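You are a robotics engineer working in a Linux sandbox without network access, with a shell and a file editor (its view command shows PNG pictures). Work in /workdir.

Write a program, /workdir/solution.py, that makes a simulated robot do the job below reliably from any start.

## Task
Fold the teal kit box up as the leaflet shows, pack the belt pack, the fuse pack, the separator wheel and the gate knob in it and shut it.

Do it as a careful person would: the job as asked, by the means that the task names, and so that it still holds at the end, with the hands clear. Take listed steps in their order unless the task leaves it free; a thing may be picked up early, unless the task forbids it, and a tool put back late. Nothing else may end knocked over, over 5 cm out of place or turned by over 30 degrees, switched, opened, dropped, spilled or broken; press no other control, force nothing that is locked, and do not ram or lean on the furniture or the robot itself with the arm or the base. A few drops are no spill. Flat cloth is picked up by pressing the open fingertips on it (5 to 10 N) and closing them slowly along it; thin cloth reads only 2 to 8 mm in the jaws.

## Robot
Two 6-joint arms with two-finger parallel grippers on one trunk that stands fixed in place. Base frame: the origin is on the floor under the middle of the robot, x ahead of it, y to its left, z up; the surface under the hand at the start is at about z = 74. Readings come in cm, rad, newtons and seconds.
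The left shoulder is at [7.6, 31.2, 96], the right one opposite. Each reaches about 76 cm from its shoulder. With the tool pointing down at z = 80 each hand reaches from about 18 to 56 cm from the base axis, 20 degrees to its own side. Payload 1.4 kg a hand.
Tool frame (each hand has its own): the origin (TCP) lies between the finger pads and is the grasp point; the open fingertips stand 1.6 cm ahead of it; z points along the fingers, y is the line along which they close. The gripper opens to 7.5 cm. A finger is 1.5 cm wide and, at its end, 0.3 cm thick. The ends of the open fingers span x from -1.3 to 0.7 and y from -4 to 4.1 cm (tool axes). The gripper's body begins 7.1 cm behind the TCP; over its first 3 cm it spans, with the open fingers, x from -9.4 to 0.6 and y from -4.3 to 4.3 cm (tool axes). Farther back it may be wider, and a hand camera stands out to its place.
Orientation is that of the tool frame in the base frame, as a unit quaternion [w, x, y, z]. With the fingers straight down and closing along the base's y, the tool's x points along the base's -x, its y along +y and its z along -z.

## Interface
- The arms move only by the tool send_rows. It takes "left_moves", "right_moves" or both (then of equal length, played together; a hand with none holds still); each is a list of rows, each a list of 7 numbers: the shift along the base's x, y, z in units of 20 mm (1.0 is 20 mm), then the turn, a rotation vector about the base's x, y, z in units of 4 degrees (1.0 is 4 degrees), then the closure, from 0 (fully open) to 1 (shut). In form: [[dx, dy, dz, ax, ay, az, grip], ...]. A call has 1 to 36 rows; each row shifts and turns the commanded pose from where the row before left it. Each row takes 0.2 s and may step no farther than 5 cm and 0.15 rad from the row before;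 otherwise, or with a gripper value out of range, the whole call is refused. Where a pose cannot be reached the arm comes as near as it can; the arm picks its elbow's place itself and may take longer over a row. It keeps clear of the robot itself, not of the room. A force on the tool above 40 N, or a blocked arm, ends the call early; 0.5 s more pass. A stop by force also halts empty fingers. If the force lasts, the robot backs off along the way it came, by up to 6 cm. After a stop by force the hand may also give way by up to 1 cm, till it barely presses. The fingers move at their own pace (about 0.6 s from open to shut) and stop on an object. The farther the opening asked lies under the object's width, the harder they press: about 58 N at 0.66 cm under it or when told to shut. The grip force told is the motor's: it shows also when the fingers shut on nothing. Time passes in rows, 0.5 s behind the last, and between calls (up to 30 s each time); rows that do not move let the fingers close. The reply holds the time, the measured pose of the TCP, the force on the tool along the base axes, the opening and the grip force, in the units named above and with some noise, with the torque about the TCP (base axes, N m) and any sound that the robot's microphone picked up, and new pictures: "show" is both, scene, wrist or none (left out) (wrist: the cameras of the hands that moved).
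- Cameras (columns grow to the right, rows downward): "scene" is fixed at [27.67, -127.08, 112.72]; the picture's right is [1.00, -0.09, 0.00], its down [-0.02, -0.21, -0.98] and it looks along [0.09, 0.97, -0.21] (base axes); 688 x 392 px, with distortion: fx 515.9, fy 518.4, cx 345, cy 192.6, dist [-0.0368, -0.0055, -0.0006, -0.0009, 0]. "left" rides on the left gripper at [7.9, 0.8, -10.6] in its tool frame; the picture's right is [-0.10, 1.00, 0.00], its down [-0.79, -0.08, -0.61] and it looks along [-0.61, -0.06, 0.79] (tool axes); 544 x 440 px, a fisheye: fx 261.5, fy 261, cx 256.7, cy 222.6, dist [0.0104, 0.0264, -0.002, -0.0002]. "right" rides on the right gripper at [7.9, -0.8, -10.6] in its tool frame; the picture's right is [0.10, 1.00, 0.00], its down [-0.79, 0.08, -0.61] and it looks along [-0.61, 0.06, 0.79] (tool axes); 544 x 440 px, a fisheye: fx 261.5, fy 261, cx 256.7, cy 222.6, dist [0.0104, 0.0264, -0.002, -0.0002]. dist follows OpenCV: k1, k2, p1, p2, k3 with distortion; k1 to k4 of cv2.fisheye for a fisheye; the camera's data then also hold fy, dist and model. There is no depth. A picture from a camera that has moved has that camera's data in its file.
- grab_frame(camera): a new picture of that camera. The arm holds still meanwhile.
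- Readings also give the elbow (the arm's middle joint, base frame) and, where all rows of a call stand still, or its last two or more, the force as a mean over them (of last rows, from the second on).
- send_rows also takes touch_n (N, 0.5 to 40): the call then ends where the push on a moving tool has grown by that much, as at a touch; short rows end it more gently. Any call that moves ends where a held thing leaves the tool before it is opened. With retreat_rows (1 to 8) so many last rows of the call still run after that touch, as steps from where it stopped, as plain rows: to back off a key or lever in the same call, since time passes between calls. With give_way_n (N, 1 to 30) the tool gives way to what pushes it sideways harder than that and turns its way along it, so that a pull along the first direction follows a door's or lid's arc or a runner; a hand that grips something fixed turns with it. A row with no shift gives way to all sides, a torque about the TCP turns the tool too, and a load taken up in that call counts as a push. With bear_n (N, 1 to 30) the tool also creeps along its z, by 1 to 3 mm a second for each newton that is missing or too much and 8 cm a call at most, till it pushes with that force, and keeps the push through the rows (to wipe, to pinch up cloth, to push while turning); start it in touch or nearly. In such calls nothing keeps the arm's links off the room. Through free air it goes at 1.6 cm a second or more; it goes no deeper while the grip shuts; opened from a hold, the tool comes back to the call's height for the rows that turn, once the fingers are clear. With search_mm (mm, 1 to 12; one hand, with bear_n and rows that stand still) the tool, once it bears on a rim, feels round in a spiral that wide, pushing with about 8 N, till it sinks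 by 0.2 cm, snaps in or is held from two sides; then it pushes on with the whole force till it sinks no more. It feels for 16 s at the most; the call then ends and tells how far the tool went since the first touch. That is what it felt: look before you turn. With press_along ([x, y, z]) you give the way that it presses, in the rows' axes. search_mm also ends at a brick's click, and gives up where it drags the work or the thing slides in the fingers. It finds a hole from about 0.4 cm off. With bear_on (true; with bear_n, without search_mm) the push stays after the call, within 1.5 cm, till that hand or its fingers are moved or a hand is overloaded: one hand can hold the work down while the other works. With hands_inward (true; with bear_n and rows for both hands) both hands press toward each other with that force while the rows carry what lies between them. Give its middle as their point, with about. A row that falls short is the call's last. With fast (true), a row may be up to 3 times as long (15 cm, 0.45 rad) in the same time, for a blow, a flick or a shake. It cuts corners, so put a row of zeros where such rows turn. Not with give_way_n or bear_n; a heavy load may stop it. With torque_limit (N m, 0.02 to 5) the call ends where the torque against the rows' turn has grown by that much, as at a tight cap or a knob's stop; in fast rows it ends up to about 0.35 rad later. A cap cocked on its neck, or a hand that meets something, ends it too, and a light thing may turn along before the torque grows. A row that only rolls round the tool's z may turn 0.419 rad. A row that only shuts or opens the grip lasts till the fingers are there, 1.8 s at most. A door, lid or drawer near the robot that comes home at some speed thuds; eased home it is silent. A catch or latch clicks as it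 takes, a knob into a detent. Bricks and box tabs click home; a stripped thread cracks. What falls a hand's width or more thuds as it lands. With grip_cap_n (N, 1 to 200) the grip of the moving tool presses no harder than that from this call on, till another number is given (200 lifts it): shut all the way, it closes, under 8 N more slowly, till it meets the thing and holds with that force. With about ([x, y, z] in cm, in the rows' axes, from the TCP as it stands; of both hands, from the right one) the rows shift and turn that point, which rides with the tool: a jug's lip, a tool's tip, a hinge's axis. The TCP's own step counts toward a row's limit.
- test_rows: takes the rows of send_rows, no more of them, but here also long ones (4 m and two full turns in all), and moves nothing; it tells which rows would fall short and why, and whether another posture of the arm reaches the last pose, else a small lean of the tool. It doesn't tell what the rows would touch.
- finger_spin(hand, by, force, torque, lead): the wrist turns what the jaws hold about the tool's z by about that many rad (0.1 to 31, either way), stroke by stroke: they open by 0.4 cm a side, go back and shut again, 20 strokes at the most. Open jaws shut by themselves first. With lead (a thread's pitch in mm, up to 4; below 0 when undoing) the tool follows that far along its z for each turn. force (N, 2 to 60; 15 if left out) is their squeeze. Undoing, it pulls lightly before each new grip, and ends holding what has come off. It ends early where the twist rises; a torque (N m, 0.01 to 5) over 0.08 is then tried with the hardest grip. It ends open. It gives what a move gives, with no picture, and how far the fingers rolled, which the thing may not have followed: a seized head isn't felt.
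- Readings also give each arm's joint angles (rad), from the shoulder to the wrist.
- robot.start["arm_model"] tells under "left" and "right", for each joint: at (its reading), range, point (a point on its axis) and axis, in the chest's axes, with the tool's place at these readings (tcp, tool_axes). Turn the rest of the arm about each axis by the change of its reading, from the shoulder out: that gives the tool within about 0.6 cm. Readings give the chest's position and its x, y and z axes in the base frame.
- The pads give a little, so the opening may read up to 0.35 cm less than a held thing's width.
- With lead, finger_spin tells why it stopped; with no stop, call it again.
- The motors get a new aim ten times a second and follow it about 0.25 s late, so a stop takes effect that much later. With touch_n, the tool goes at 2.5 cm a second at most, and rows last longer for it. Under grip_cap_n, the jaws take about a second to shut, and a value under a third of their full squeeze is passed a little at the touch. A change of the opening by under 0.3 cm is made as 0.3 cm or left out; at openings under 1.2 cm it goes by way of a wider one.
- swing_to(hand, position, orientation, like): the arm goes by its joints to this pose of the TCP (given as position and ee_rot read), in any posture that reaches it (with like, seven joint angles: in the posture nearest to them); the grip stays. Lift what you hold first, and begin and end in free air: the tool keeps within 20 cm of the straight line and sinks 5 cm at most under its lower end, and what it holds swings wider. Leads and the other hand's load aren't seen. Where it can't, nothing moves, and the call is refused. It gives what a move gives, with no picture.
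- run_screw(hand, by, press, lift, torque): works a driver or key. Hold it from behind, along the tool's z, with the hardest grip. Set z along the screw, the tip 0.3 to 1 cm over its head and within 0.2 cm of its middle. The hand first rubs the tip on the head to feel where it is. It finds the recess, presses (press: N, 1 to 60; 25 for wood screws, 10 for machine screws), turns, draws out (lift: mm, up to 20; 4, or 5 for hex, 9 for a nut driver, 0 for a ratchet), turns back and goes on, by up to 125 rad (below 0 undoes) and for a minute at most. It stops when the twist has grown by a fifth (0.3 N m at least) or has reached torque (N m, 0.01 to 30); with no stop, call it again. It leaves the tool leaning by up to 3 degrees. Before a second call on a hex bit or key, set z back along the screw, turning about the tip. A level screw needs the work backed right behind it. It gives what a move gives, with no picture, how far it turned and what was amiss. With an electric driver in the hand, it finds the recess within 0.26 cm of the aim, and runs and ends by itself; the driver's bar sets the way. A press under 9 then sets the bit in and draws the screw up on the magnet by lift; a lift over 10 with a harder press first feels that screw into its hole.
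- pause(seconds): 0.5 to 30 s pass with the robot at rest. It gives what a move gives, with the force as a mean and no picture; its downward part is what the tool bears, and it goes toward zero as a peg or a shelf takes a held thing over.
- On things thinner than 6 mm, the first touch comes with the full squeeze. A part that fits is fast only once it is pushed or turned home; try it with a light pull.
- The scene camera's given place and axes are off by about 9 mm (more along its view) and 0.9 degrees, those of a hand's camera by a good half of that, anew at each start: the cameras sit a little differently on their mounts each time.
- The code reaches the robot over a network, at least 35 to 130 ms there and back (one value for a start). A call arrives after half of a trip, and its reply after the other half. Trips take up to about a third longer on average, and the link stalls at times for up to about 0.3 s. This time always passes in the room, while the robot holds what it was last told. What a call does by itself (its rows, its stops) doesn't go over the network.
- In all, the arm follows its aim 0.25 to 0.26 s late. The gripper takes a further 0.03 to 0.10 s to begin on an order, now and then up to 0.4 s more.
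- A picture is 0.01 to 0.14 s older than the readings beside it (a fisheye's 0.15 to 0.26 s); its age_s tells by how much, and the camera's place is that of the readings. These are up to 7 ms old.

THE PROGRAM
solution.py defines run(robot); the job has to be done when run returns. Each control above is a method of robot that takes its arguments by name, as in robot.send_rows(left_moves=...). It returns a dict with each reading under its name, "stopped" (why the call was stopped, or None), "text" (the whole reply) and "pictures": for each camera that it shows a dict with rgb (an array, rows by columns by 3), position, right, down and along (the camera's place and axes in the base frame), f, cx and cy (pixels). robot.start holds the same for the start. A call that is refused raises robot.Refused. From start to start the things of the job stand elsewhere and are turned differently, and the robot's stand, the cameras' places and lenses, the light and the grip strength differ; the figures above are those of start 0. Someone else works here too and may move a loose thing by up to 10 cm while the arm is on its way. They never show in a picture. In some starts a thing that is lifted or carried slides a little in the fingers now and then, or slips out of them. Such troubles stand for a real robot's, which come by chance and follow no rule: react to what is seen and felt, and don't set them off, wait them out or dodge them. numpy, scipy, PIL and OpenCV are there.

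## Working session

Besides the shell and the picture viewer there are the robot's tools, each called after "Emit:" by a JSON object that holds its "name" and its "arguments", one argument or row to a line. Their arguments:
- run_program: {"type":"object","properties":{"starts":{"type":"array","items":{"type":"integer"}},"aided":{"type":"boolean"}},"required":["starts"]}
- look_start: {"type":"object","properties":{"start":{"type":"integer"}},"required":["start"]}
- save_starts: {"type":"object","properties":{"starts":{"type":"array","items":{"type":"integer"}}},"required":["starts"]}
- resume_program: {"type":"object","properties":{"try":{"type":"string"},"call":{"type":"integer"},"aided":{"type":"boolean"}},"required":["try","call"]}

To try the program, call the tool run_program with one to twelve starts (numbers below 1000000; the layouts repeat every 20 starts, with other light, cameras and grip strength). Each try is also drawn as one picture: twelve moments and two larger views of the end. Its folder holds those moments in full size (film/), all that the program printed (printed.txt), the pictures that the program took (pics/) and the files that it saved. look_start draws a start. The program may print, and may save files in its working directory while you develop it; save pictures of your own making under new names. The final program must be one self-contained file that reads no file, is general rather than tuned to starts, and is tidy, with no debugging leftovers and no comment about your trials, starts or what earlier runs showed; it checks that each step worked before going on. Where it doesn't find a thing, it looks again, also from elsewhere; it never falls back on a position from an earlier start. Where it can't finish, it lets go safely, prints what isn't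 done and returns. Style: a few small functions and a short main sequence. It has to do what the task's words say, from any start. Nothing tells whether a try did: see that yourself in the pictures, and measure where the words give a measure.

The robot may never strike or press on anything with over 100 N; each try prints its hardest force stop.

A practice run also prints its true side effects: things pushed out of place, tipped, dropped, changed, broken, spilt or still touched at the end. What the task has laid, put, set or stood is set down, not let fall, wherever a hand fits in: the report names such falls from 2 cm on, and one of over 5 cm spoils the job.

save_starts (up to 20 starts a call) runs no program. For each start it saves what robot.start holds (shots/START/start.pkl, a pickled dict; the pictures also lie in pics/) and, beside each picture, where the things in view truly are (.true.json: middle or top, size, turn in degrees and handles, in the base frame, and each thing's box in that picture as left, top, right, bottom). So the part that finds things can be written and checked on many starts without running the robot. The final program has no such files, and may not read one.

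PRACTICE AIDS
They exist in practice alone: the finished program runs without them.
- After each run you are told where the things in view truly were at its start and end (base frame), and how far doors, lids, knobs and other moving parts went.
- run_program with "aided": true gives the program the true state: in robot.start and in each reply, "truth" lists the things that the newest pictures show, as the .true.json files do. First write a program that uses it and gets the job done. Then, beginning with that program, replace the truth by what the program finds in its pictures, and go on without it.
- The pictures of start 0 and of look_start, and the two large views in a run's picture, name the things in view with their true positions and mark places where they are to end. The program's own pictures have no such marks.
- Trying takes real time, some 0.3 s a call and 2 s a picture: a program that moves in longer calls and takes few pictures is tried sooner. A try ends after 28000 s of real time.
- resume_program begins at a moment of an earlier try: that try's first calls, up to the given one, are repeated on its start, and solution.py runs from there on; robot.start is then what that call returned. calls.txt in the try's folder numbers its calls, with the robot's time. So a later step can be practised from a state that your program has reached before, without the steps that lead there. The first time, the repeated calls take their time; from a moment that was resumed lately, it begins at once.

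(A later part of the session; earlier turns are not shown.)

```bash
cd /workdir/dev && ls -la && wc -l p*.py && cat p7_lid.py p8_main.py
```

```text
total 27756
drwxr-xr-x 4 agent agent     4096 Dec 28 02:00 .
drwxr-xr-x 7 agent agent     4096 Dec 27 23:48 ..
-rw-r--r-- 1 agent agent       11 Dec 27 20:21 all.py
-rw-r--r-- 1 agent agent     4806 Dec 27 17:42 base.py
-rw-r--r-- 1 agent agent   336493 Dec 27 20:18 bench53.pkl
-rw-r--r-- 1 agent agent   255789 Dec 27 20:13 cal53.pkl
-rw-r--r-- 1 agent agent  2137256 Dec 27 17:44 calib.pkl
-rw-r--r-- 1 agent agent     1520 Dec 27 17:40 cam.py
-rwxr-xr-x 1 agent agent      243 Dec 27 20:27 dall.sh
-rw-r--r-- 1 agent agent     6657 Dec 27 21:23 dbg.py
-rwxr-xr-x 1 agent agent     7495 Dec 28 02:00 dry.py
-rw-r--r-- 1 agent agent     1323 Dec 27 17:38 e1.py
-rw-r--r-- 1 agent agent     1017 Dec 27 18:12 e10.py
-rw-r--r-- 1 agent agent     2729 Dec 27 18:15 e11.py
-rw-r--r-- 1 agent agent      532 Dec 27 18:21 e12.py
-rw-r--r-- 1 agent agent      852 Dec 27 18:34 e13.py
-rw-r--r-- 1 agent agent      201 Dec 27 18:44 e14.py
-rw-r--r-- 1 agent agent     1575 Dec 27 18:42 e15.py
-rw-r--r-- 1 agent agent     1978 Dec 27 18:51 e16.py
-rw-r--r-- 1 agent agent     2174 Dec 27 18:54 e17.py
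-rw-r--r-- 1 agent agent     2236 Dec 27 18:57 e18.py
-rw-r--r-- 1 agent agent     1718 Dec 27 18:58 e19.py
-rw-r--r-- 1 agent agent     1260 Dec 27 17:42 e2.py
-rw-r--r-- 1 agent agent     1987 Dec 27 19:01 e20.py
-rw-r--r-- 1 agent agent     2224 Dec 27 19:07 e21.py
-rw-r--r-- 1 agent agent     1643 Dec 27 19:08 e22.py
-rw-r--r-- 1 agent agent     3023 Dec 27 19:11 e23.py
-rw-r--r-- 1 agent agent     2142 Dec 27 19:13 e24.py
-rw-r--r-- 1 agent agent     2303 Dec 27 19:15 e25.py
-rw-r--r-- 1 agent agent     2600 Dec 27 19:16 e26.py
-rw-r--r-- 1 agent agent     2362 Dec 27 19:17 e27.py
-rw-r--r-- 1 agent agent      503 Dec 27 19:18 e28.py
-rw-r--r-- 1 agent agent      555 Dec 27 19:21 e29.py
-rw-r--r-- 1 agent agent      977 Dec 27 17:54 e3.py
-rw-r--r-- 1 agent agent      569 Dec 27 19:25 e30.py
-rw-r--r-- 1 agent agent     1582 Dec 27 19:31 e31.py
-rw-r--r-- 1 agent agent     1485 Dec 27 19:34 e32.py
-rw-r--r-- 1 agent agent     1691 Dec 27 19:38 e33.py
-rw-r--r-- 1 agent agent     3967 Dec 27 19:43 e34.py
-rw-r--r-- 1 agent agent     2427 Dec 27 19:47 e35.py
-rw-r--r-- 1 agent agent     2850 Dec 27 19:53 e36.py
-rw-r--r-- 1 agent agent     2916 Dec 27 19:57 e37.py
-rw-r--r-- 1 agent agent     2348 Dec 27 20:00 e38.py
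-rw-r--r-- 1 agent agent      495 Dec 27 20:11 e39.py
-rw-r--r-- 1 agent agent      855 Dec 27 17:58 e4.py
-rw-r--r-- 1 agent agent     1482 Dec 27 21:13 e40.py
-rw-r--r-- 1 agent agent      739 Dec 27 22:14 e41.py
-rw-r--r-- 1 agent agent     1290 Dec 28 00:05 e42.py
-rw-r--r-- 1 agent agent     1696 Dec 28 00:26 e43.py
-rw-r--r-- 1 agent agent     2068 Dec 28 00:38 e44.py
-rw-r--r-- 1 agent agent     2250 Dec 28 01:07 e45.py
-rw-r--r-- 1 agent agent     1388 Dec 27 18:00 e5.py
-rw-r--r-- 1 agent agent      910 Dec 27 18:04 e6.py
-rw-r--r-- 1 agent agent      671 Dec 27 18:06 e7.py
-rw-r--r-- 1 agent agent     1644 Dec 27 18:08 e8.py
-rw-r--r-- 1 agent agent     2715 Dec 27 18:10 e9.py
-rw-r--r-- 1 agent agent      235 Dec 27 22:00 ed.py
-rw-r--r-- 1 agent agent     2074 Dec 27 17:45 errmodel.py
-rw-r--r-- 1 agent agent      818 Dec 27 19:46 film.py
-rwxr-xr-x 1 agent agent      888 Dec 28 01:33 final.py
-rw-r--r-- 1 agent agent     4365 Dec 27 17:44 flatfit.py
-rw-r--r-- 1 agent agent      440 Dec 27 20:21 lg.py
-rw-r--r-- 1 agent agent     3756 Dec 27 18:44 lib.py
-rw-r--r-- 1 agent agent      945 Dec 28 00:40 lifts.py
-rw-r--r-- 1 agent agent 25034528 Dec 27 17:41 median.npy
-rwxr-xr-x 1 agent agent      681 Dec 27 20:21 mk.py
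-rw-r--r-- 1 agent agent      763 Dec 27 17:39 mont.py
drwxr-xr-x 2 agent agent     4096 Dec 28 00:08 old
-rw-r--r-- 1 agent agent     9226 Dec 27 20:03 old_p2.txt
-rw-r--r-- 1 agent agent     1376 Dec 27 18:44 opt.py
-rw-r--r-- 1 agent agent     3013 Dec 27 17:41 outline.py
-rw-r--r-- 1 agent agent    10658 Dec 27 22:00 p1_geometry.py
-rw-r--r-- 1 agent agent    11740 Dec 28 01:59 p2_belief.py
-rw-r--r-- 1 agent agent    10336 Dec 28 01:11 p3_rig.py
-rw-r--r-- 1 agent agent     7175 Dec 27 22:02 p4_bench.py
-rw-r--r-- 1 agent agent     9736 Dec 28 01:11 p5_things.py
-rw-r--r-- 1 agent agent    18708 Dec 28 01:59 p6_fold.py
-rw-r--r-- 1 agent agent     8147 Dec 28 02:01 p7_lid.py
-rw-r--r-- 1 agent agent     1659 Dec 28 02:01 p8_main.py
-rwxr-xr-x 1 agent agent      295 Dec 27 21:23 pr.sh
-rw-r--r-- 1 agent agent    52189 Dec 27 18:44 probe.pkl
-rw-r--r-- 1 agent agent      546 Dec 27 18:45 show.py
-rw-r--r-- 1 agent agent     1083 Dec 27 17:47 t1.py
-rw-r--r-- 1 agent agent     1499 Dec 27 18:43 t10.py
-rw-r--r-- 1 agent agent     1107 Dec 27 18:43 t11.py
-rw-r--r-- 1 agent agent      300 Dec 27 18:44 t12.py
-rw-r--r-- 1 agent agent      321 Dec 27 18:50 t13.py
-rw-r--r-- 1 agent agent      689 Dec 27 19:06 t14.py
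-rw-r--r-- 1 agent agent      280 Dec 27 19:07 t15.py
-rw-r--r-- 1 agent agent      386 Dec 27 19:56 t16.py
-rw-r--r-- 1 agent agent      291 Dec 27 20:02 t17.py
-rw-r--r-- 1 agent agent     1332 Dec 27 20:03 t18.py
-rw-r--r-- 1 agent agent     1000 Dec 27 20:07 t19.py
-rw-r--r-- 1 agent agent     1162 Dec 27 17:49 t2.py
-rw-r--r-- 1 agent agent      190 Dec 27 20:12 t20.py
-rw-r--r-- 1 agent agent     1300 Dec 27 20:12 t21.py
-rw-r--r-- 1 agent agent     3308 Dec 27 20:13 t22.py
-rw-r--r-- 1 agent agent      850 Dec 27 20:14 t23.py
-rw-r--r-- 1 agent agent     1035 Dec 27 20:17 t24.py
-rw-r--r-- 1 agent agent      392 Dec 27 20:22 t25.py
-rw-r--r-- 1 agent agent      390 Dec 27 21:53 t26.py
-rw-r--r-- 1 agent agent      977 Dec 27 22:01 t27.py
-rw-r--r-- 1 agent agent      472 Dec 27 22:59 t28.py
-rw-r--r-- 1 agent agent     2266 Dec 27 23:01 t29.py
-rw-r--r-- 1 agent agent      369 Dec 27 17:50 t3.py
-rw-r--r-- 1 agent agent      748 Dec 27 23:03 t30.py
-rw-r--r-- 1 agent agent      504 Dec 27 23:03 t31.py
-rw-r--r-- 1 agent agent      563 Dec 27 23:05 t32.py
-rw-r--r-- 1 agent agent     1450 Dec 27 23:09 t33.py
-rw-r--r-- 1 agent agent      734 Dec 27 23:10 t34.py
-rw-r--r-- 1 agent agent     1224 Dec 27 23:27 t35.py
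-rw-r--r-- 1 agent agent     1067 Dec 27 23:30 t36.py
-rw-r--r-- 1 agent agent      422 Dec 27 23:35 t37.py
-rw-r--r-- 1 agent agent     1197 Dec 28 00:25 t38.py
-rw-r--r-- 1 agent agent      349 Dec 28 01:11 t39.py
-rw-r--r-- 1 agent agent      217 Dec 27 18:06 t4.py
-rw-r--r-- 1 agent agent     1647 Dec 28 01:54 t40.py
-rw-r--r-- 1 agent agent      880 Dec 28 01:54 t41.py
-rw-r--r-- 1 agent agent      827 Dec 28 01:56 t42.py
-rw-r--r-- 1 agent agent      870 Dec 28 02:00 t43.py
-rw-r--r-- 1 agent agent      588 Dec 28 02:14 t44.py
-rw-r--r-- 1 agent agent     1226 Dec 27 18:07 t5.py
-rw-r--r-- 1 agent agent     2267 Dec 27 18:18 t6.py
-rw-r--r-- 1 agent agent      747 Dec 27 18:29 t7.py
-rw-r--r-- 1 agent agent     1414 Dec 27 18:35 t8.py
-rw-r--r-- 1 agent agent      948 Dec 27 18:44 t9.py
-rw-r--r-- 1 agent agent      750 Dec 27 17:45 tips.py
-rw-r--r-- 1 agent agent     1569 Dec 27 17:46 tips2.py
-rwxr-xr-x 1 agent agent     1060 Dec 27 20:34 tr.py
drwxr-xr-x 2 agent agent     4096 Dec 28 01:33 v1
-rw-r--r-- 1 agent agent      516 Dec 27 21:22 zoom.py
  258 p1_geometry.py
  221 p2_belief.py
  205 p3_rig.py
  131 p4_bench.py
  208 p5_things.py
  381 p6_fold.py
  152 p7_lid.py
   46 p8_main.py
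 1602 total


# ---------------------------------------------------------------- the lid

LID = ("back", "lid", "flap")
LID_STATES = list(itertools.product((0, 12, 22, 32, 40, 48, 56, 64, 72, 81, 90), range(0, 91, 10)))
RIM_HOLD = hand_at((0, -7.2, 5.7), -35, (0, -35))
BACKSTOP = hand_at((0, 9.6, -CARD), 0, (0, 12))
# Where in the blank the fingers' end pinches a panel, with the hand's yaw and lean.
PINCHES = {"flap": ((0, 31.2), 0, 0), "far wing": ((12.6, 24.9), 0, 15), "near wing": ((-12.6, 24.9), 180, -8)}
# For each crease: the panel to pinch, and the angles of back wall, lid and panel when bent and when let go.
BENDS = {"back": ("flap", (90, 38, -54), (43, 13, 0)), "flap": ("flap", (15, 0, 108), (40, 12, 55)),
         "far wing": ("far wing", (48, 16, 158), (43, 13, 100)), "near wing": ("near wing", (48, 16, 158), (43, 13, 100))}


def on_panel(name, v, off, back, lid, flap=0):
    """Height and place along the box of the point of a panel that is at v in the flat blank and `off` its inside."""
    return apply(panel_poses({"back": back, "lid": lid, "flap": flap})[name], (0, v, off))[1:]


def behind(back, lid, out=0):
    """The left hand's shut fingers behind the lid: a wedge under its end while it is low, then farther down on it."""
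    lean = np.interp(back + lid, (15, 65, 180), (58, 32, 24))
    slope = max(back + lid, 107 - lean)
    v, z = on_panel("lid", 28.96, 0, back, lid) - polar(np.interp(back + lid, (75, 120), (3.5, 8)), slope) + polar(0.4, slope - 90)
    return hand_at((0, v + out, max(z, 1.5)), 0, (-5, lean))


def pinched(panel, back, lid, angle, drawn=0):
    """The left hand's pose as it pinches the lid's flap or a wing from above, or is drawn back from there."""
    (u, v), yaw, lean = PINCHES[panel]
    pose = panel_poses({"back": back, "lid": lid, panel: angle})[panel] @ shift(u, v, 0) @ turn(X, -90)
    return pose @ hand_at((0, 0, 0), yaw, (lean, 0)) @ shift(0, 0, -drawn)


def pinch_flat_lid(rig):
    """Tips the flat lid's flap up off the bench and pinches it. Gives the angles that the lid then has."""
    flap = Flap("left", (0, 28.96), (0, 1), 4.59, 12)
    enter(rig, "left", flap.at(flap.length + 1, 0), OPEN)
    hold(rig, "right", hand_at((0, 18, CARD), 0, (0, -25)), 24, 5 * flap.out)
    if rig.angle("flap") < 14:
        flap.lift(rig)
    flap.stand(rig)
    pose = pinched("flap", 0, 0, 65)
    rig.play("left", [(pose @ shift(0, -gap / 2, 0), closure(gap), 0 * Z) for gap in (6.5, 5, 3.5, 2, 1)], 2)
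    rig.go("left", pose, grip=SHUT, grip_cap_n=30)
    note(rig, f"pinched {rig.now['left_grip_width']}", ["left"], cam="right")  # dbg
    rig.belief.expect("flap", 65, 5)
    rig.park("right")
    hold(rig, "right", RIM_HOLD, 12)
    return 0, 0, 65


def pinch_raised_lid(rig, panel):
    """Pinches the flap or a wing of the raised lid. Gives the angles that the lid then has."""
    hold(rig, "right", RIM_HOLD, 12)
    enter(rig, "left", pinched(panel, *map(rig.angle, ("back", "lid", panel)), 6), OPEN)
    angles = [*map(rig.angle, ("back", "lid", panel))]
    rig.go("left", pinched(panel, *angles, 6), pinched(panel, *angles), speed=5)
    note(rig, "astride", ["left"], cam="left scene")  # dbg
    rig.go("left", pinched(panel, *angles), grip=SHUT, grip_cap_n=50)
    note(rig, f"pinched {rig.now['left_grip_width']}", ["left"], cam="left")  # dbg
    return angles


def fold_aloft(rig, crease, attempt):
    """Folds the back wall, a wing or the flap: the left hand turns the card that it pinches, the right one holds the box."""
    panel, bent, rest = BENDS[crease]
    start = pinch_flat_lid(rig) if rig.angle("back") < 12 else pinch_raised_lid(rig, panel)
    if rig.now["left_grip_width"] < 0.12:
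        raise Amiss("the fingers missed the card")
    rig.go("left", *[pinched(panel, *angles) for angles in np.linspace(start, bent, 13)], speed=4)
    note(rig, "bent", ["left"], cam="left right scene")  # dbg
    rig.wait(8)
    rig.go("left", *[pinched(panel, *angles) for angles in np.linspace(bent, rest, 6)], speed=4)
    rig.go("left", *[pinched(panel, *rest)] * 4, grip=closure(3), grip_cap_n=200)
    rig.go("left", pinched(panel, *rest, 6), speed=5)
    note(rig, "released", ["left"], cam="left right")  # dbg
    for name, angle in zip(("back", "lid", panel), rest):
        rig.belief.expect(name, angle, 8)
    rig.park("left", "right")


def push_lid(rig, back, lid):
    """Pushes the lid from behind, from where it stands to these angles."""
    now = rig.angle("back"), max(rig.angle("lid"), 0)
    start = behind(*now, 5)
    rig.go("left", shift(0, 0, max(0, 10 - apply(start, TIP)[2])) @ start, start, grip=SHUT)
    way = np.linspace(now, (back, max(lid, now[1])), 9)
    rig.go("left", *[behind(*angles) for angles in way], speed=4, push=[0 * Y] + [-1.5 * Y] * 8)
    note(rig, "pushed", ["left"], cam="right")  # dbg


def jaws(upper, lower, up=0):
    """The right hand's pose and closure with its fingers' ends at two points (v, z) of the box's middle plane."""
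    v, z = np.subtract(upper, lower)
    gap = min(np.hypot(v, z) - 0.3, 7.5)
    return finger_at((0, *upper), 0, (0, -np.degrees(np.arctan2(z, v))), 1, gap) @ shift(0, 0, -up), closure(gap)


def corner(lid, flap, on_lid, on_flap, ahead):
    """Points on the outside of the lid and of its flap, so far from the crease between them."""
    return (on_panel("lid", 28.96 - on_lid, -0.25, 90, lid) + (ahead, 0),
            on_panel("flap", 28.96 + on_flap, -0.3, 90, lid, flap) + (ahead, 0))


def tuck_flap(rig):
    """Brings the lid down, bends its flap in behind the front wall and presses it home."""
    hold(rig, "right", RIM_HOLD, 12)
    push_lid(rig, 90, 48)
    rig.go("right", shift(0, -3, 1.5) @ RIM_HOLD, hand_at((0, -15, 10), 0, (0, -25)), speed=6)
    rig.go("left", behind(90, 55), behind(90, 66), speed=3, push=-Z)
    note(rig, "down", ["left"], cam="right")  # dbg
    first = corner(65, rig.angle("flap") + 8, 2.6, 2.3, -0.5)
    rig.go("right", hand_at((0, -14, 16), 0, (0, -25)), jaws(*first, up=4)[0], grip=jaws(*first)[1], speed=6)
    rig.go("right", jaws(*first)[0], speed=3)
    note(rig, "touch", ["right"], cam="right left", side=1)  # dbg
    rig.go("left", shift(0, 2, 2.5) @ behind(90, 64), *[shift(0, v, z) @ BACKSTOP for v, z in ((2, 10), (0.7, 2), (0, 0.8))], speed=6)
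    rig.press("left", BACKSTOP, 12)
    note(rig, "corner", cam="right left")  # dbg
    ahead = rig.tip("left")[1] - 9.1
    upper, lower = corner(64, 116, 3.5, 2.7, ahead)
    for push in 2, 3, 4, 5:
        rig.play("right", [(*jaws(upper, lower), push * Y)], 2)
        note(rig, "in", ["right"], cam="right left", side=1)  # dbg
        if rig.tip("right", 1)[1] > upper[0] - 0.3:
            break
    upper, lower = corner(81, 106, 3.3, 2.3, ahead)
    rig.play("right", [(*jaws(*corner(74, 114, 3.5, 2.5, ahead)), push * Y - Z), (*jaws(upper, lower), (push - 1) * Y - Z)], 2)
    note(rig, "tucked", ["right"], cam="right left scene", side=1)  # dbg
    home = (ahead - 3.8, 5.6), (ahead - 11.4, 4)
    rig.play("right", [(*jaws(upper, (ahead + v, 6.4)), -Z) for v in (-7.4, -8.4, -9.6, -10.8)] + [(*jaws(*home), -3 * Z)], 2)
    note(rig, "home", ["right"], cam="right left", side=1)  # dbg
    rig.go("right", jaws(*home, 7)[0], speed=3)
    rig.go("left", *[shift(0, v, z) @ BACKSTOP for v, z in ((0, 0.5), (3, 2), (5, 12))], speed=4)
    rig.park("left", "right")


def inspect_lid(rig, *panels):
    """Measures the box's place and the angles of back wall and lid, and of some panels on the lid."""
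    inspect(rig, "right", (2, -8), [(LID, [(90, 90, 90)] + [(*state, rig.angle("flap")) for state in LID_STATES]),
                                    *[([panel], np.c_[-12:130:6]) for panel in panels]], 22)


def fold_lid(rig, bench, crease, place, wanted):
    """Folds the back wall, a wing or the flap, with the box at a place that suits it, so that it stays between two angles."""
    def work(attempt):
        bring_box(rig, bench, *place)
        fold_aloft(rig, crease, attempt)

    repeat(rig, lambda: wanted[0] < rig.angle(crease) < wanted[1], work, lambda: inspect_lid(rig, BENDS[crease][0]),
           f"the {crease} does not stay folded")


# ---------------------------------------------------------------- the job

def fold_up(rig, bench):
    """The leaflet's steps up to the standing back wall. The box is slid to where the hands reach each crease."""
    fold(rig, bench, "far side", (bench.far, -11.5), (84, 108))
    fold(rig, bench, "near side", (bench.near, -11.5), (84, 108))
    for half, place in ("near", (bench.near, -11.5)), ("far", (bench.far, -9)):
        for end in "back", "front":
            fold(rig, bench, f"{half} {end} ear", place, (72, 112))
    lock_front(rig, bench)
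    fold_lid(rig, bench, "back", (38, -4), (30, 92))
    for wing in "far wing", "near wing":
        fold_lid(rig, bench, wing, (41, -13, 22), (90, 125))
    fold_lid(rig, bench, "flap", (38, -4), (45, 90))


def shut(rig):
    repeat(rig, lambda: min(map(rig.angle, LID)) > 82, lambda _: tuck_flap(rig), lambda: inspect_lid(rig), "the lid does not stay shut")


def job(rig, bench):  # dbg
    fold_up(rig, bench)  # dbg
    for name in THINGS:  # dbg
        pack(rig, bench, name)  # dbg
        mark(rig, bench, name[:4])  # dbg
    shut(rig)  # dbg


def run(robot):
    rig = Rig(robot)
    left = ["fold the box", *(f"pack the {name}" for name in THINGS), "shut the lid"]
    try:
        bench = survey(rig)
        fold_up(rig, bench)
        left.pop(0)
        for name in THINGS:
            pack(rig, bench, name)
            left.pop(0)
        shut(rig)
        print("The box is folded, packed and shut.")
    except Exception as why:
        print(f"Giving up: {why}. Not done: {', '.join(left)}.")
        with contextlib.suppress(Failed, robot.Refused):
            rig.withdraw()
```

```bash
cd /workdir/dev && cat p1_geometry.py p2_belief.py
```

```text
import contextlib
import itertools
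import re

import cv2
import numpy as np
from scipy import ndimage
from scipy.spatial.transform import Rotation

HANDS = ("left", "right")
OTHER = {"left": "right", "right": "left"}
OUTWARD = {"left": 1, "right": -1}  # each hand's own side, along y
TABLE = 74.0  # height of the bench; lengths are in cm and angles in degrees throughout
CARD = 0.15  # half the card's thickness


class Failed(Exception):
    """A step that could not be done."""


class Amiss(Failed):
    """A try that has to be broken off, and may be made again."""


# ---------------------------------------------------------------- poses (4 x 4 matrices)

X, Y, Z = np.eye(3)


def turn(axis, deg, at=(0, 0, 0)):
    """Rotation about the unit vector `axis` through the point `at`."""
    k = np.array([[0, -axis[2], axis[1]], [axis[2], 0, -axis[0]], [-axis[1], axis[0], 0]])
    a = np.radians(deg)
    t = np.eye(4)
    t[:3, :3] += np.sin(a) * k + (1 - np.cos(a)) * k @ k
    t[:3, 3] = at - t[:3, :3] @ at
    return t


def shift(*v):
    t = np.eye(4)
    t[:3, 3] = np.hstack(v)
    return t


def twist(v):
    """Pose from a shift and a rotation vector."""
    angle = np.linalg.norm(v[3:])
    return shift(v[:3]) @ turn(v[3:] / max(angle, 1e-12), angle)


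def frame(position, axes):
    t = shift(position)
    t[:3, :3] = Rotation.from_matrix(np.array(axes, float).T).as_matrix()
    return t


def apply(t, points):
    return np.asarray(points, float) @ t[:3, :3].T + t[:3, 3]


def between(a, b):
    """Shift and rotation vector that lead from pose a to pose b."""
    return np.r_[b[:3, 3] - a[:3, 3], Rotation.from_matrix(b[:3, :3] @ a[:3, :3].T).as_rotvec(degrees=True)]


def moved(a, step):
    b = twist(np.r_[0, 0, 0, step[3:]]) @ a
    b[:3, 3] = a[:3, 3] + step[:3]
    return b


inv = np.linalg.inv


def unit(v):
    return v / np.maximum(np.linalg.norm(v, axis=-1, keepdims=True), 1e-9)


def polar(radius, angle):
    return radius * np.array([np.cos(np.radians(angle)), np.sin(np.radians(angle))])


# ---------------------------------------------------------------- the arms

JOINTS = [0, 1, 3, 4, 5, 6]
# What the readings may be off by: joint zeros, sag per N m, the arm's foot, the camera's mount.
ARM_ERRORS = np.r_[1, 2, 2, 3, 2, 2, 0.1, 0.15, 0.6, 1, 0.8, 0.5, 0.4, 0.4, 0.8, 0.1, 0.55, 0.55, 0.55, 0.6, 0.6, 0.6]
JOINT_SPRINGS = np.array([5, 5, 5, 0.175, 0.175, 0.175])  # N m for each degree that a joint is off its aim
LINK_MASSES = np.array([1.47, 0.98, 0.47, 0.4, 0.6])


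class Arm:
    def __init__(self, start, hand):
        model, chest = start["arm_model"][hand], np.array(start["chest position"])
        self.zero = np.degrees(model["at"])[JOINTS]
        self.limits = np.degrees(model["range"])[JOINTS] + (2, -2)
        self.points = np.array(model["point"])[JOINTS] + chest
        self.axes = unit(np.array(model["axis"])[JOINTS])
        self.tool = frame(model["tcp"] + chest, model["tool_axes"])

    def chain(self, q):
        """Tool pose, joint places and joint axes as the robot reads them at the joint angles q."""
        t, points, axes = np.eye(4), [], []
        for axis, point, change in zip(self.axes, self.points, q - self.zero):
            points.append(apply(t, point))
            axes.append(t[:3, :3] @ axis)
            t = t @ turn(axis, change, point)
        return t @ self.tool, np.array(points), np.array(axes)

    def error(self, q, errors):
        """The transform from the tool's read pose to its true one."""
        tool, points, axes = self.chain(q)
        weights = np.vstack([(points[1:5] + points[2:]) / 2, apply(tool, (-3.5, 0, -9))])
        torque = [0.098 * LINK_MASSES[j:] @ np.cross(weights[j:] - points[j + 1], -Z) @ axes[j + 1] for j in range(4)]
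        true = self.chain(q + errors[:6] + np.r_[0, errors[6:10] * torque, 0])[0]
        foot = shift(self.points[0])
        return foot @ twist(errors[10:16]) @ inv(foot) @ true @ inv(tool)

    def lead(self, q, force):
        """The transform by which the aim has to lead the tool for it to push with this force."""
        tool, points, axes = self.chain(q)
        torque = np.cross(axes, apply(tool, (0, 0, 1.5)) - points) @ force / 100
        return self.chain(q + torque / JOINT_SPRINGS)[0] @ inv(tool)

    def solve(self, pose, q):
        """Joint angles near q for a read pose, and how far they miss it."""
        for _ in range(30):
            tool, points, axes = self.chain(q)
            miss = between(tool, pose) * [1, 1, 1, 0.3, 0.3, 0.3]
            if np.linalg.norm(miss) < 0.02:
                break
            jacobian = np.vstack([np.radians(np.cross(axes, tool[:3, 3] - points).T), 0.3 * axes.T])
            step = np.linalg.solve(jacobian.T @ jacobian + 2e-4 * np.eye(6), jacobian.T @ miss)
            q = np.clip(q + step * min(1, 30 / np.abs(step).max()), *self.limits.T)
        return q, np.linalg.norm(miss)


# ---------------------------------------------------------------- the box
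# Box frame: origin in the middle of the floor, x toward the far side wall, y toward the lid.

def both_halves(half):
    return half + [(-x, y) for x, y in half[::-1]]


def box_panels():
    """Each panel's parent, a point on its crease, the crease's axis and its outline in the flat blank."""
    panels = {
        "floor": (None, None, None, both_halves([(9.65, -8.17), (9.65, 8.17)])),
        "front": ("floor", (0, -8.17, 0), -X, both_halves([(9.65, -13.66), (9.65, -8.17)])),
        "rim": ("front", (0, -13.66, 0), -X, both_halves([(9.4, -14.34), (9.4, -13.66)])),
        "inner": ("rim", (0, -14.34, 0), -X, both_halves([(9.1, -19.6), (9.4, -14.34)])),
        "back": ("floor", (0, 8.17, 0), X, both_halves([(9.6, 8.17), (9.6, 13.66)])),
        "lid": ("back", (0, 13.66, 0), X, both_halves([(9.24, 13.66), (9.24, 28.96)])),
        "flap": ("lid", (0, 28.96, 0), X, both_halves([(8.7, 28.96), (7.5, 33.55)])),
    }
    side = [(9.65, -7.8), (15.15, -7.8), (15.15, 7.8), (9.65, 7.8)]
    ear = [(9.95, 7.8), (14.96, 7.8), (14.96, 11.78), (14, 13.75), (9.95, 13.75)]
    wing = [(9.24, 14.2), (10.6, 14.8), (11.9, 16), (12.96, 17.6), (13.86, 19.5), (13.86, 26.4), (9.24, 28.25)]
    for name, s in (("near", -1), ("far", 1)):
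        panels[name + " side"] = ("floor", (9.65 * s, 0, 0), -s * Y, [(s * x, y) for x, y in side][::s])
        panels[name + " wing"] = ("lid", (9.24 * s, 0, 0), -s * Y, [(s * x, y) for x, y in wing][::s])
        for end, e in (("front", -1), ("back", 1)):
            outline = [(s * x, e * y) for x, y in ear][::s * e]
            panels[f"{name} {end} ear"] = (name + " side", (0, 7.8 * e, 0), e * X, outline)
    return panels


PANELS = box_panels()
CREASES = list(PANELS)[1:]


def panel_poses(angles):
    """For each panel, the transform from the flat blank to the box frame."""
    poses = {"floor": np.eye(4)}
    for name in CREASES:
        parent, at, axis, _ = PANELS[name]
        poses[name] = poses[parent] @ turn(axis, angles.get(name, 0), at)
    return poses


def hanging_on(creases):
    """The panels that these creases move."""
    children = [name for name in CREASES if PANELS[name][0] in creases]
    return [*creases, *hanging_on(children)] if children else list(creases)


def edge_samples():
    """Points along all panel edges, with outward normals, panel numbers and whether the edge is a cut one."""
    rows = []
    for number, (_, _, _, outline) in enumerate(PANELS.values()):
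        for a, b in zip(np.array(outline), np.roll(outline, -1, 0)):
            length, along = np.linalg.norm(b - a), unit(b - a)
            for t in np.arange(0.35, length - 0.25, 0.5):
                p, normal = a + t * along, np.array([along[1], -along[0]])
                joined = any(cv2.pointPolygonTest(np.float32(o[3]), tuple(p + 0.03 * normal), False) > 0
                             for o in PANELS.values())
                rows.append([*p, 0, *normal, 0, number, not joined])
    rows = np.array(rows)
    return rows[:, :3], rows[:, 3:6], rows[:, 6].astype(int), rows[:, 7] > 0


EDGE_POINTS, EDGE_NORMALS, EDGE_PANEL, EDGE_CUT = edge_samples()


def edge_points(angles, inset=0):
    """The points along the panels' edges, in the box frame."""
    poses = np.array(list(panel_poses(angles).values()))[EDGE_PANEL]
    return np.einsum("nij,nj->ni", poses[:, :3, :3], EDGE_POINTS - inset * EDGE_NORMALS) + poses[:, :3, 3]


def first_hit(poses, eye, points):
    """Where the rays from eye through points first meet the card, in units of the way to the points."""
    nearest = np.full(len(points), np.inf)
    for name, pose in poses.items():
        back = inv(pose)
        e, p = apply(back, eye), apply(back, points)
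        t = e[2] / (e[2] - p[:, 2] + 1e-12)
        hit = (e + t[:, None] * (p - e))[:, :2]
        corners = np.array(PANELS[name][3])
        normals = (np.roll(corners, -1, 0) - corners)[:, ::-1] * [1, -1]
        inside = (hit @ normals.T < (corners * normals).sum(1)).all(1) & (t > 0)
        nearest[inside] = np.minimum(nearest, t)[inside]
    return nearest


# ---------------------------------------------------------------- pictures

def project(picture, points):
    """Pixels of points given in the camera's frame."""
    k = picture["dist"]
    r = np.hypot(points[..., 0], points[..., 1]) + 1e-9
    a = np.arctan2(r, points[..., 2])
    if picture["model"] == "fisheye":
        radius = a * np.polyval([k[3], k[2], k[1], k[0], 1], np.minimum(a, 1.6) ** 2)
    else:
        a = np.tan(np.minimum(a, 1.0))
        radius = a * np.polyval([k[4], k[1], k[0], 1], a ** 2)
    return points[..., :2] * (radius / r)[..., None] * [picture["f"], picture["fy"]] + [picture["cx"], picture["cy"]]


def sample(image, pixels):
    return ndimage.map_coordinates(image, [pixels[..., 1], pixels[..., 0]], order=1)


def fingertip_pixels(images):
    """The two open fingertips, from several pictures of one hand camera: only the fingers stay dark in all."""
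    value = cv2.GaussianBlur(np.max([image.max(-1) for image in images], 0).astype(np.float32), (0, 0), 0.6)
    level = (np.percentile(value[240:330, 100:420], 15) + np.percentile(value[120:200, 120:400], 10)) / 2
    dark = cv2.resize(value, None, fx=4, fy=4, interpolation=cv2.INTER_CUBIC) < level
    labels = cv2.connectedComponents(dark[:1200].astype(np.uint8))[1]
    tips = []
    for left in (440, 1160):
        strip = labels[:, left:left + 480]
        rows, columns = np.nonzero(strip == np.bincount(strip[1040:1160].ravel(), minlength=2)[1:].argmax() + 1)
        top = rows < rows.min() + 12
        tips.append([columns[top].mean() + left, rows[top].mean()])
    return (np.array(tips) - 1.5) / 4


# ---------------------------------------------------------------- what is known of arms and box

ARM_PART = {hand: slice(22 * i, 22 * i + 22) for i, hand in enumerate(HANDS)}
BOX_PART, CREASE_PART, PLAY_PART = slice(44, 47), slice(47, 47 + len(CREASES)), slice(-6, None)
PLAY = np.r_[0.08, 0.08, 0.08, 0.2, 0.2, 0.2]  # what a single picture's pose is off by, beyond the arm's errors
WIDE_SEARCH, CLOSE_SEARCH = (40, 28, 20, 14, 9, 6, 4, 3), (20, 13, 8, 5, 3)  # pixels, in turn
SEEN_TIPS = np.array([[0.55, -3.85, 1.35], [0.55, 3.85, 1.35]])  # in the tool frame


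class View:
    """A hand camera's picture with the arm's readings."""

    def __init__(self, hand, picture, readings):
        self.hand, self.picture = hand, picture
        self.q = read_joints(readings, hand)
        self.tool = read_pose(readings, hand)
        self.camera = frame(picture["position"], [picture[axis] for axis in ("right", "down", "along")])
        self.rgb = cv2.GaussianBlur(picture["rgb"].astype(np.float32), (0, 0), 0.6)
        self.chroma, self.value = self.rgb[..., 1] - self.rgb[..., 0], self.rgb.max(-1)
        self.white = np.percentile(self.value[::4, ::4], 90)


def read_joints(readings, hand):
    return np.degrees(readings[hand + "_joint angles"])[JOINTS]


def read_pose(readings, hand):
    return frame(readings[hand + "_position"], Rotation.from_quat(np.roll(readings[hand + "_ee_rot"], -1)).as_matrix().T)


def box_at(x, y, yaw):
    return shift(x, y, TABLE + CARD) @ turn(Z, yaw)


class Belief:
    """A Kalman filter over both arms' errors, the box's place and its crease angles, fed with edges in pictures."""

    def __init__(self, start):
        self.arms = {hand: Arm(start, hand) for hand in HANDS}
        spread = np.r_[ARM_ERRORS, ARM_ERRORS, 3, 3, 5, np.full(len(CREASES), 0.1), PLAY]
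        self.x, self.cov = np.zeros(len(spread)), np.diag(spread ** 2)
        self.x[BOX_PART] = 40, -5, 0
        self.loose = np.zeros(len(CREASES), bool)  # the creases that are neither flat nor locked

    @property
    def place(self):
        return self.x[BOX_PART].copy()

    def box(self, x=None):
        return box_at(*(self.x if x is None else x)[BOX_PART])

    def angles(self, x=None):
        return dict(zip(CREASES, (self.x if x is None else x)[CREASE_PART]))

    def error(self, hand, q, x=None):
        return self.arms[hand].error(q, (self.x if x is None else x)[ARM_PART[hand]])

    def camera(self, view, x=None):
        x = self.x if x is None else x
        return self.error(view.hand, view.q, x) @ view.camera @ twist(x[ARM_PART[view.hand]][16:]) @ twist(x[PLAY_PART])

    def loosen(self, cm, deg):
        """The box may have moved by about so much, and its loose panels by a little."""
        self.cov[BOX_PART, BOX_PART] += np.diag([cm, cm, deg]) ** 2
        self.cov[CREASE_PART, CREASE_PART] += np.diag(self.loose * min(2 * deg, 3)) ** 2

    def expect(self, crease, angle, spread):
        self.reset(CREASE_PART.start + CREASES.index(crease), angle, spread)
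        self.loose[CREASES.index(crease)] = spread > 1

    def reset(self, i, mean, spread):
        self.x[i], self.cov[i], self.cov[:, i] = mean, 0, 0
        self.cov[i, i] = spread ** 2

    def jacobian(self, function, x, indices):
        value = function(x)
        jacobian = np.zeros(value.shape + x.shape)
        for i in indices:
            nudged = x.copy()
            nudged[i] += 1e-3
            jacobian[..., i] = (function(nudged) - value) * 1e3
        return value, jacobian

    def solve(self, x, jacobian, residual, weight):
        """One Gauss-Newton step from x: the new mean and covariance."""
        prior = inv(self.cov)
        cov = inv(prior + jacobian.T @ (jacobian * weight[:, None]))
        return x + cov @ (jacobian.T @ (weight * residual) + prior @ (self.x - x)), cov

    def see_fingertips(self, views):
        """Fixes where the camera sits on its hand."""
        view, part = views[0], ARM_PART[views[0].hand]
        tips = fingertip_pixels([v.picture["rgb"] for v in views]).ravel()
        mount = np.mean([inv(v.tool) @ v.camera for v in views], 0)
        x = self.x
        for _ in range(3):
            pixels, jacobian = self.jacobian(
                lambda s: project(view.picture, apply(inv(mount @ twist(s[part][16:])), SEEN_TIPS)).ravel(),
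                x, range(part.start + 16, part.stop))
            x, cov = self.solve(x, jacobian, tips - pixels, np.full(4, 0.4 ** -2))
        self.x, self.cov = x, cov

    def outline(self, view, x):
        """Where the camera should see teal end: places in the blank, panel numbers, pixels and outward directions."""
        poses = panel_poses(self.angles(x))
        stack = np.array(list(poses.values()))[EDGE_PANEL]
        to_camera = inv(self.camera(view, x)) @ self.box(x)
        eye = inv(to_camera)[:3, 3]
        points = edge_points(self.angles(x))
        normals, faces = np.einsum("nij,nj->ni", stack[:, :3, :3], EDGE_NORMALS), stack[:, :3, 2]
        sight = unit(eye - points)
        outward = np.cross(np.cross(faces, normals), sight)
        outward = unit(outward * np.sign((outward * normals).sum(1))[:, None])
        face = CARD * np.sign((np.where(EDGE_CUT[:, None], sight, outward) * faces).sum(1))[:, None]
        inner, close, outer = (np.isfinite(first_hit(poses, eye, points + d * outward)) for d in (-0.4, 0.15, 0.4))
        shown = EDGE_CUT & (first_hit(poses, eye, points + 0.05 * normals) > 0.998)
        band = 2 * CARD * (sight * normals).sum(1) / np.linalg.norm(eye - points, axis=1) * view.picture["f"]
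        bare = shown & (band > 1.4) & (points[:, 2] > 1)  # the brown cut face shows, wide enough to be told from teal
        own = np.flatnonzero(~close & ~outer & (shown & inner | ~EDGE_CUT) | bare & inner)
        seen = np.r_[own, np.flatnonzero(bare & close & outer)]
        sign = np.where(np.arange(len(seen)) < len(own), 1, -1)[:, None]
        points = points[seen] + sign * (face * faces)[seen]
        pixels = project(view.picture, apply(to_camera, points))
        normals = unit(project(view.picture, apply(to_camera, points + 0.05 * sign * outward[seen])) - pixels)
        return np.c_[EDGE_POINTS[seen] + sign * face[seen] * Z, np.ones(len(seen))], EDGE_PANEL[seen], pixels, normals

    def fit(self, view, widths, ignored=()):
        """Fits the box's outline to a picture, searching so many pixels far in turn. Changes nothing."""
        for i, spread in enumerate(PLAY):
            self.reset(i - 6, 0, spread)
        x, everything = self.x.copy(), np.arange(len(self.x))
        for width in widths:
            flat, panel, pixels, normals = self.outline(view, x)
            offset, found, due = find_edges(view, pixels, normals, width)
            counted = ~np.isin(panel, [list(PANELS).index(name) for name in ignored])
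            found, due = found & counted, due & counted
            flat, panel, normals = flat[found], panel[found], normals[found]
            targets = (pixels[found] * normals).sum(1) + offset[found]

            def places(s):
                return inv(self.camera(view, s)) @ self.box(s) @ np.array(list(panel_poses(self.angles(s)).values()))

            poses, changes = self.jacobian(places, x, np.r_[everything[ARM_PART[view.hand]], everything[44:]])

            def across(p):
                return (project(view.picture, np.einsum("nij,nj->ni", p[panel, :3], flat)) * normals).sum(1)

            now = across(poses)
            jacobian = np.array([(across(poses + 1e-3 * changes[..., i]) - now) * 1e3 for i in everything]).T
            start, scale = x, max(0.7, width / 5)
            for _ in range(4):
                residual = targets - now - jacobian @ (x - start)
                x, cov = self.solve(x, jacobian, residual, 0.5 / (scale ** 2 + residual ** 2))
        return x, cov, int((np.abs(residual) < 1.2).sum()), int(due.sum())

    def see(self, view, widths=CLOSE_SEARCH, ignored=()):
        """Takes in a picture if it shows the box about as expected. Tells whether it does; None if it cannot tell."""
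        x, cov, matched, due = self.fit(view, widths, ignored)
        SEEN.append(f"{matched}/{due}")  # dbg
        if matched > max(25, 0.6 * due):
            self.x, self.cov = x, cov
            return True
        return False if due > 60 else None

    def find(self, view, cm=12, deg=36, ignored=()):
        """As see, for a box that may be this far from where it was."""
        teal, lit = view.chroma / (view.value + 15), view.value > 0.36 * view.white
        evidence = cv2.GaussianBlur(np.float32(teal > 0.15) - np.float32((teal < 0.05) & lit), (0, 0), 2)
        points = edge_points(self.angles(), 0.6)[::5]
        shifts = np.array(list(itertools.product(np.arange(-cm, cm + 1, 1.5), repeat=2)))
        to_camera, before, guesses = inv(self.camera(view)), (self.x.copy(), self.cov.copy()), []
        for turned in range(-deg, deg + 1, 4):
            place = self.place + (0, 0, turned)
            tried = apply(box_at(*place), points) + np.c_[shifts, np.zeros(len(shifts))][:, None]
            score = sample(evidence, project(view.picture, apply(to_camera, tried))).sum(1)
            guesses.append((score.max(), *(place + (*shifts[score.argmax()], 0))))
        for i, mean, spread in zip(range(BOX_PART.start, BOX_PART.stop), max(guesses)[1:], (6, 6, 10)):
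            self.reset(i, mean, spread)
        if max(guesses)[0] > 0.25 * len(points) and self.see(view, WIDE_SEARCH, ignored):
            return True
        self.x, self.cov = before
        return False

    def agreement(self, view, x):
        """How many points of the outline a picture bears out, less half of those it should and does not."""
        offset, found, due = find_edges(view, *self.outline(view, x)[2:], 5)
        near = found * np.exp(-(offset / 3) ** 2)
        return near.sum() - 0.5 * (due * (1 - near)).sum()

    def measure(self, view, questions):
        """Finds the box in a picture and answers questions: some creases, and the angles that they may have.

        Tells whether the picture bears the answers out.
        """
        unsure = hanging_on([crease for creases, _ in questions for crease in creases])
        if not (self.see(view, WIDE_SEARCH, unsure) or self.find(view, ignored=unsure)):
            return False
        for creases, choices in questions:
            states = np.tile(self.x, (len(choices), 1))
            states[:, [CREASE_PART.start + CREASES.index(crease) for crease in creases]] = choices
            for crease, angle in zip(creases, choices[np.argmax([self.agreement(view, x) for x in states])]):
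                self.expect(crease, angle, 6)
        return self.see(view)


def find_edges(view, pixels, normals, width):
    """Along each normal: the offset at which teal ends, whether it was found and whether it was due."""
    steps = np.arange(-width - 3, width + 3.1, 0.5)
    line = pixels[:, None] + normals[:, None] * steps[:, None]
    along = normals[:, None, ::-1] * [1.5, -1.5]
    chroma, value = (sum(sample(image, line + k * along) for k in (-1, 0, 1)) / 3 for image in (view.chroma, view.value))
    teal, lit = chroma / (value + 15), value > 0.36 * view.white
    drop = (chroma[:, 4:-8] - chroma[:, 8:-4]) / view.white
    steps, rows = steps[6:-6], np.arange(len(line))
    score = drop * ((teal[:, :-12] > 0.18) & (np.minimum(teal[:, 8:-4], teal[:, 12:]) < 0.14) & lit[:, 9:-3])
    best = (score * np.exp(-(steps / width) ** 2)).argmax(1).clip(1, len(steps) - 2)
    a, b, c = (drop[rows, best + i] for i in (-1, 0, 1))
    offset = steps[best] + 0.5 * np.clip(0.5 * (a - c) / np.minimum(a - 2 * b + c, -1e-6), -1, 1)
    return offset, score[rows, best] > 0.05, (lit | (teal > 0.2)).mean(1) > 0.8
```

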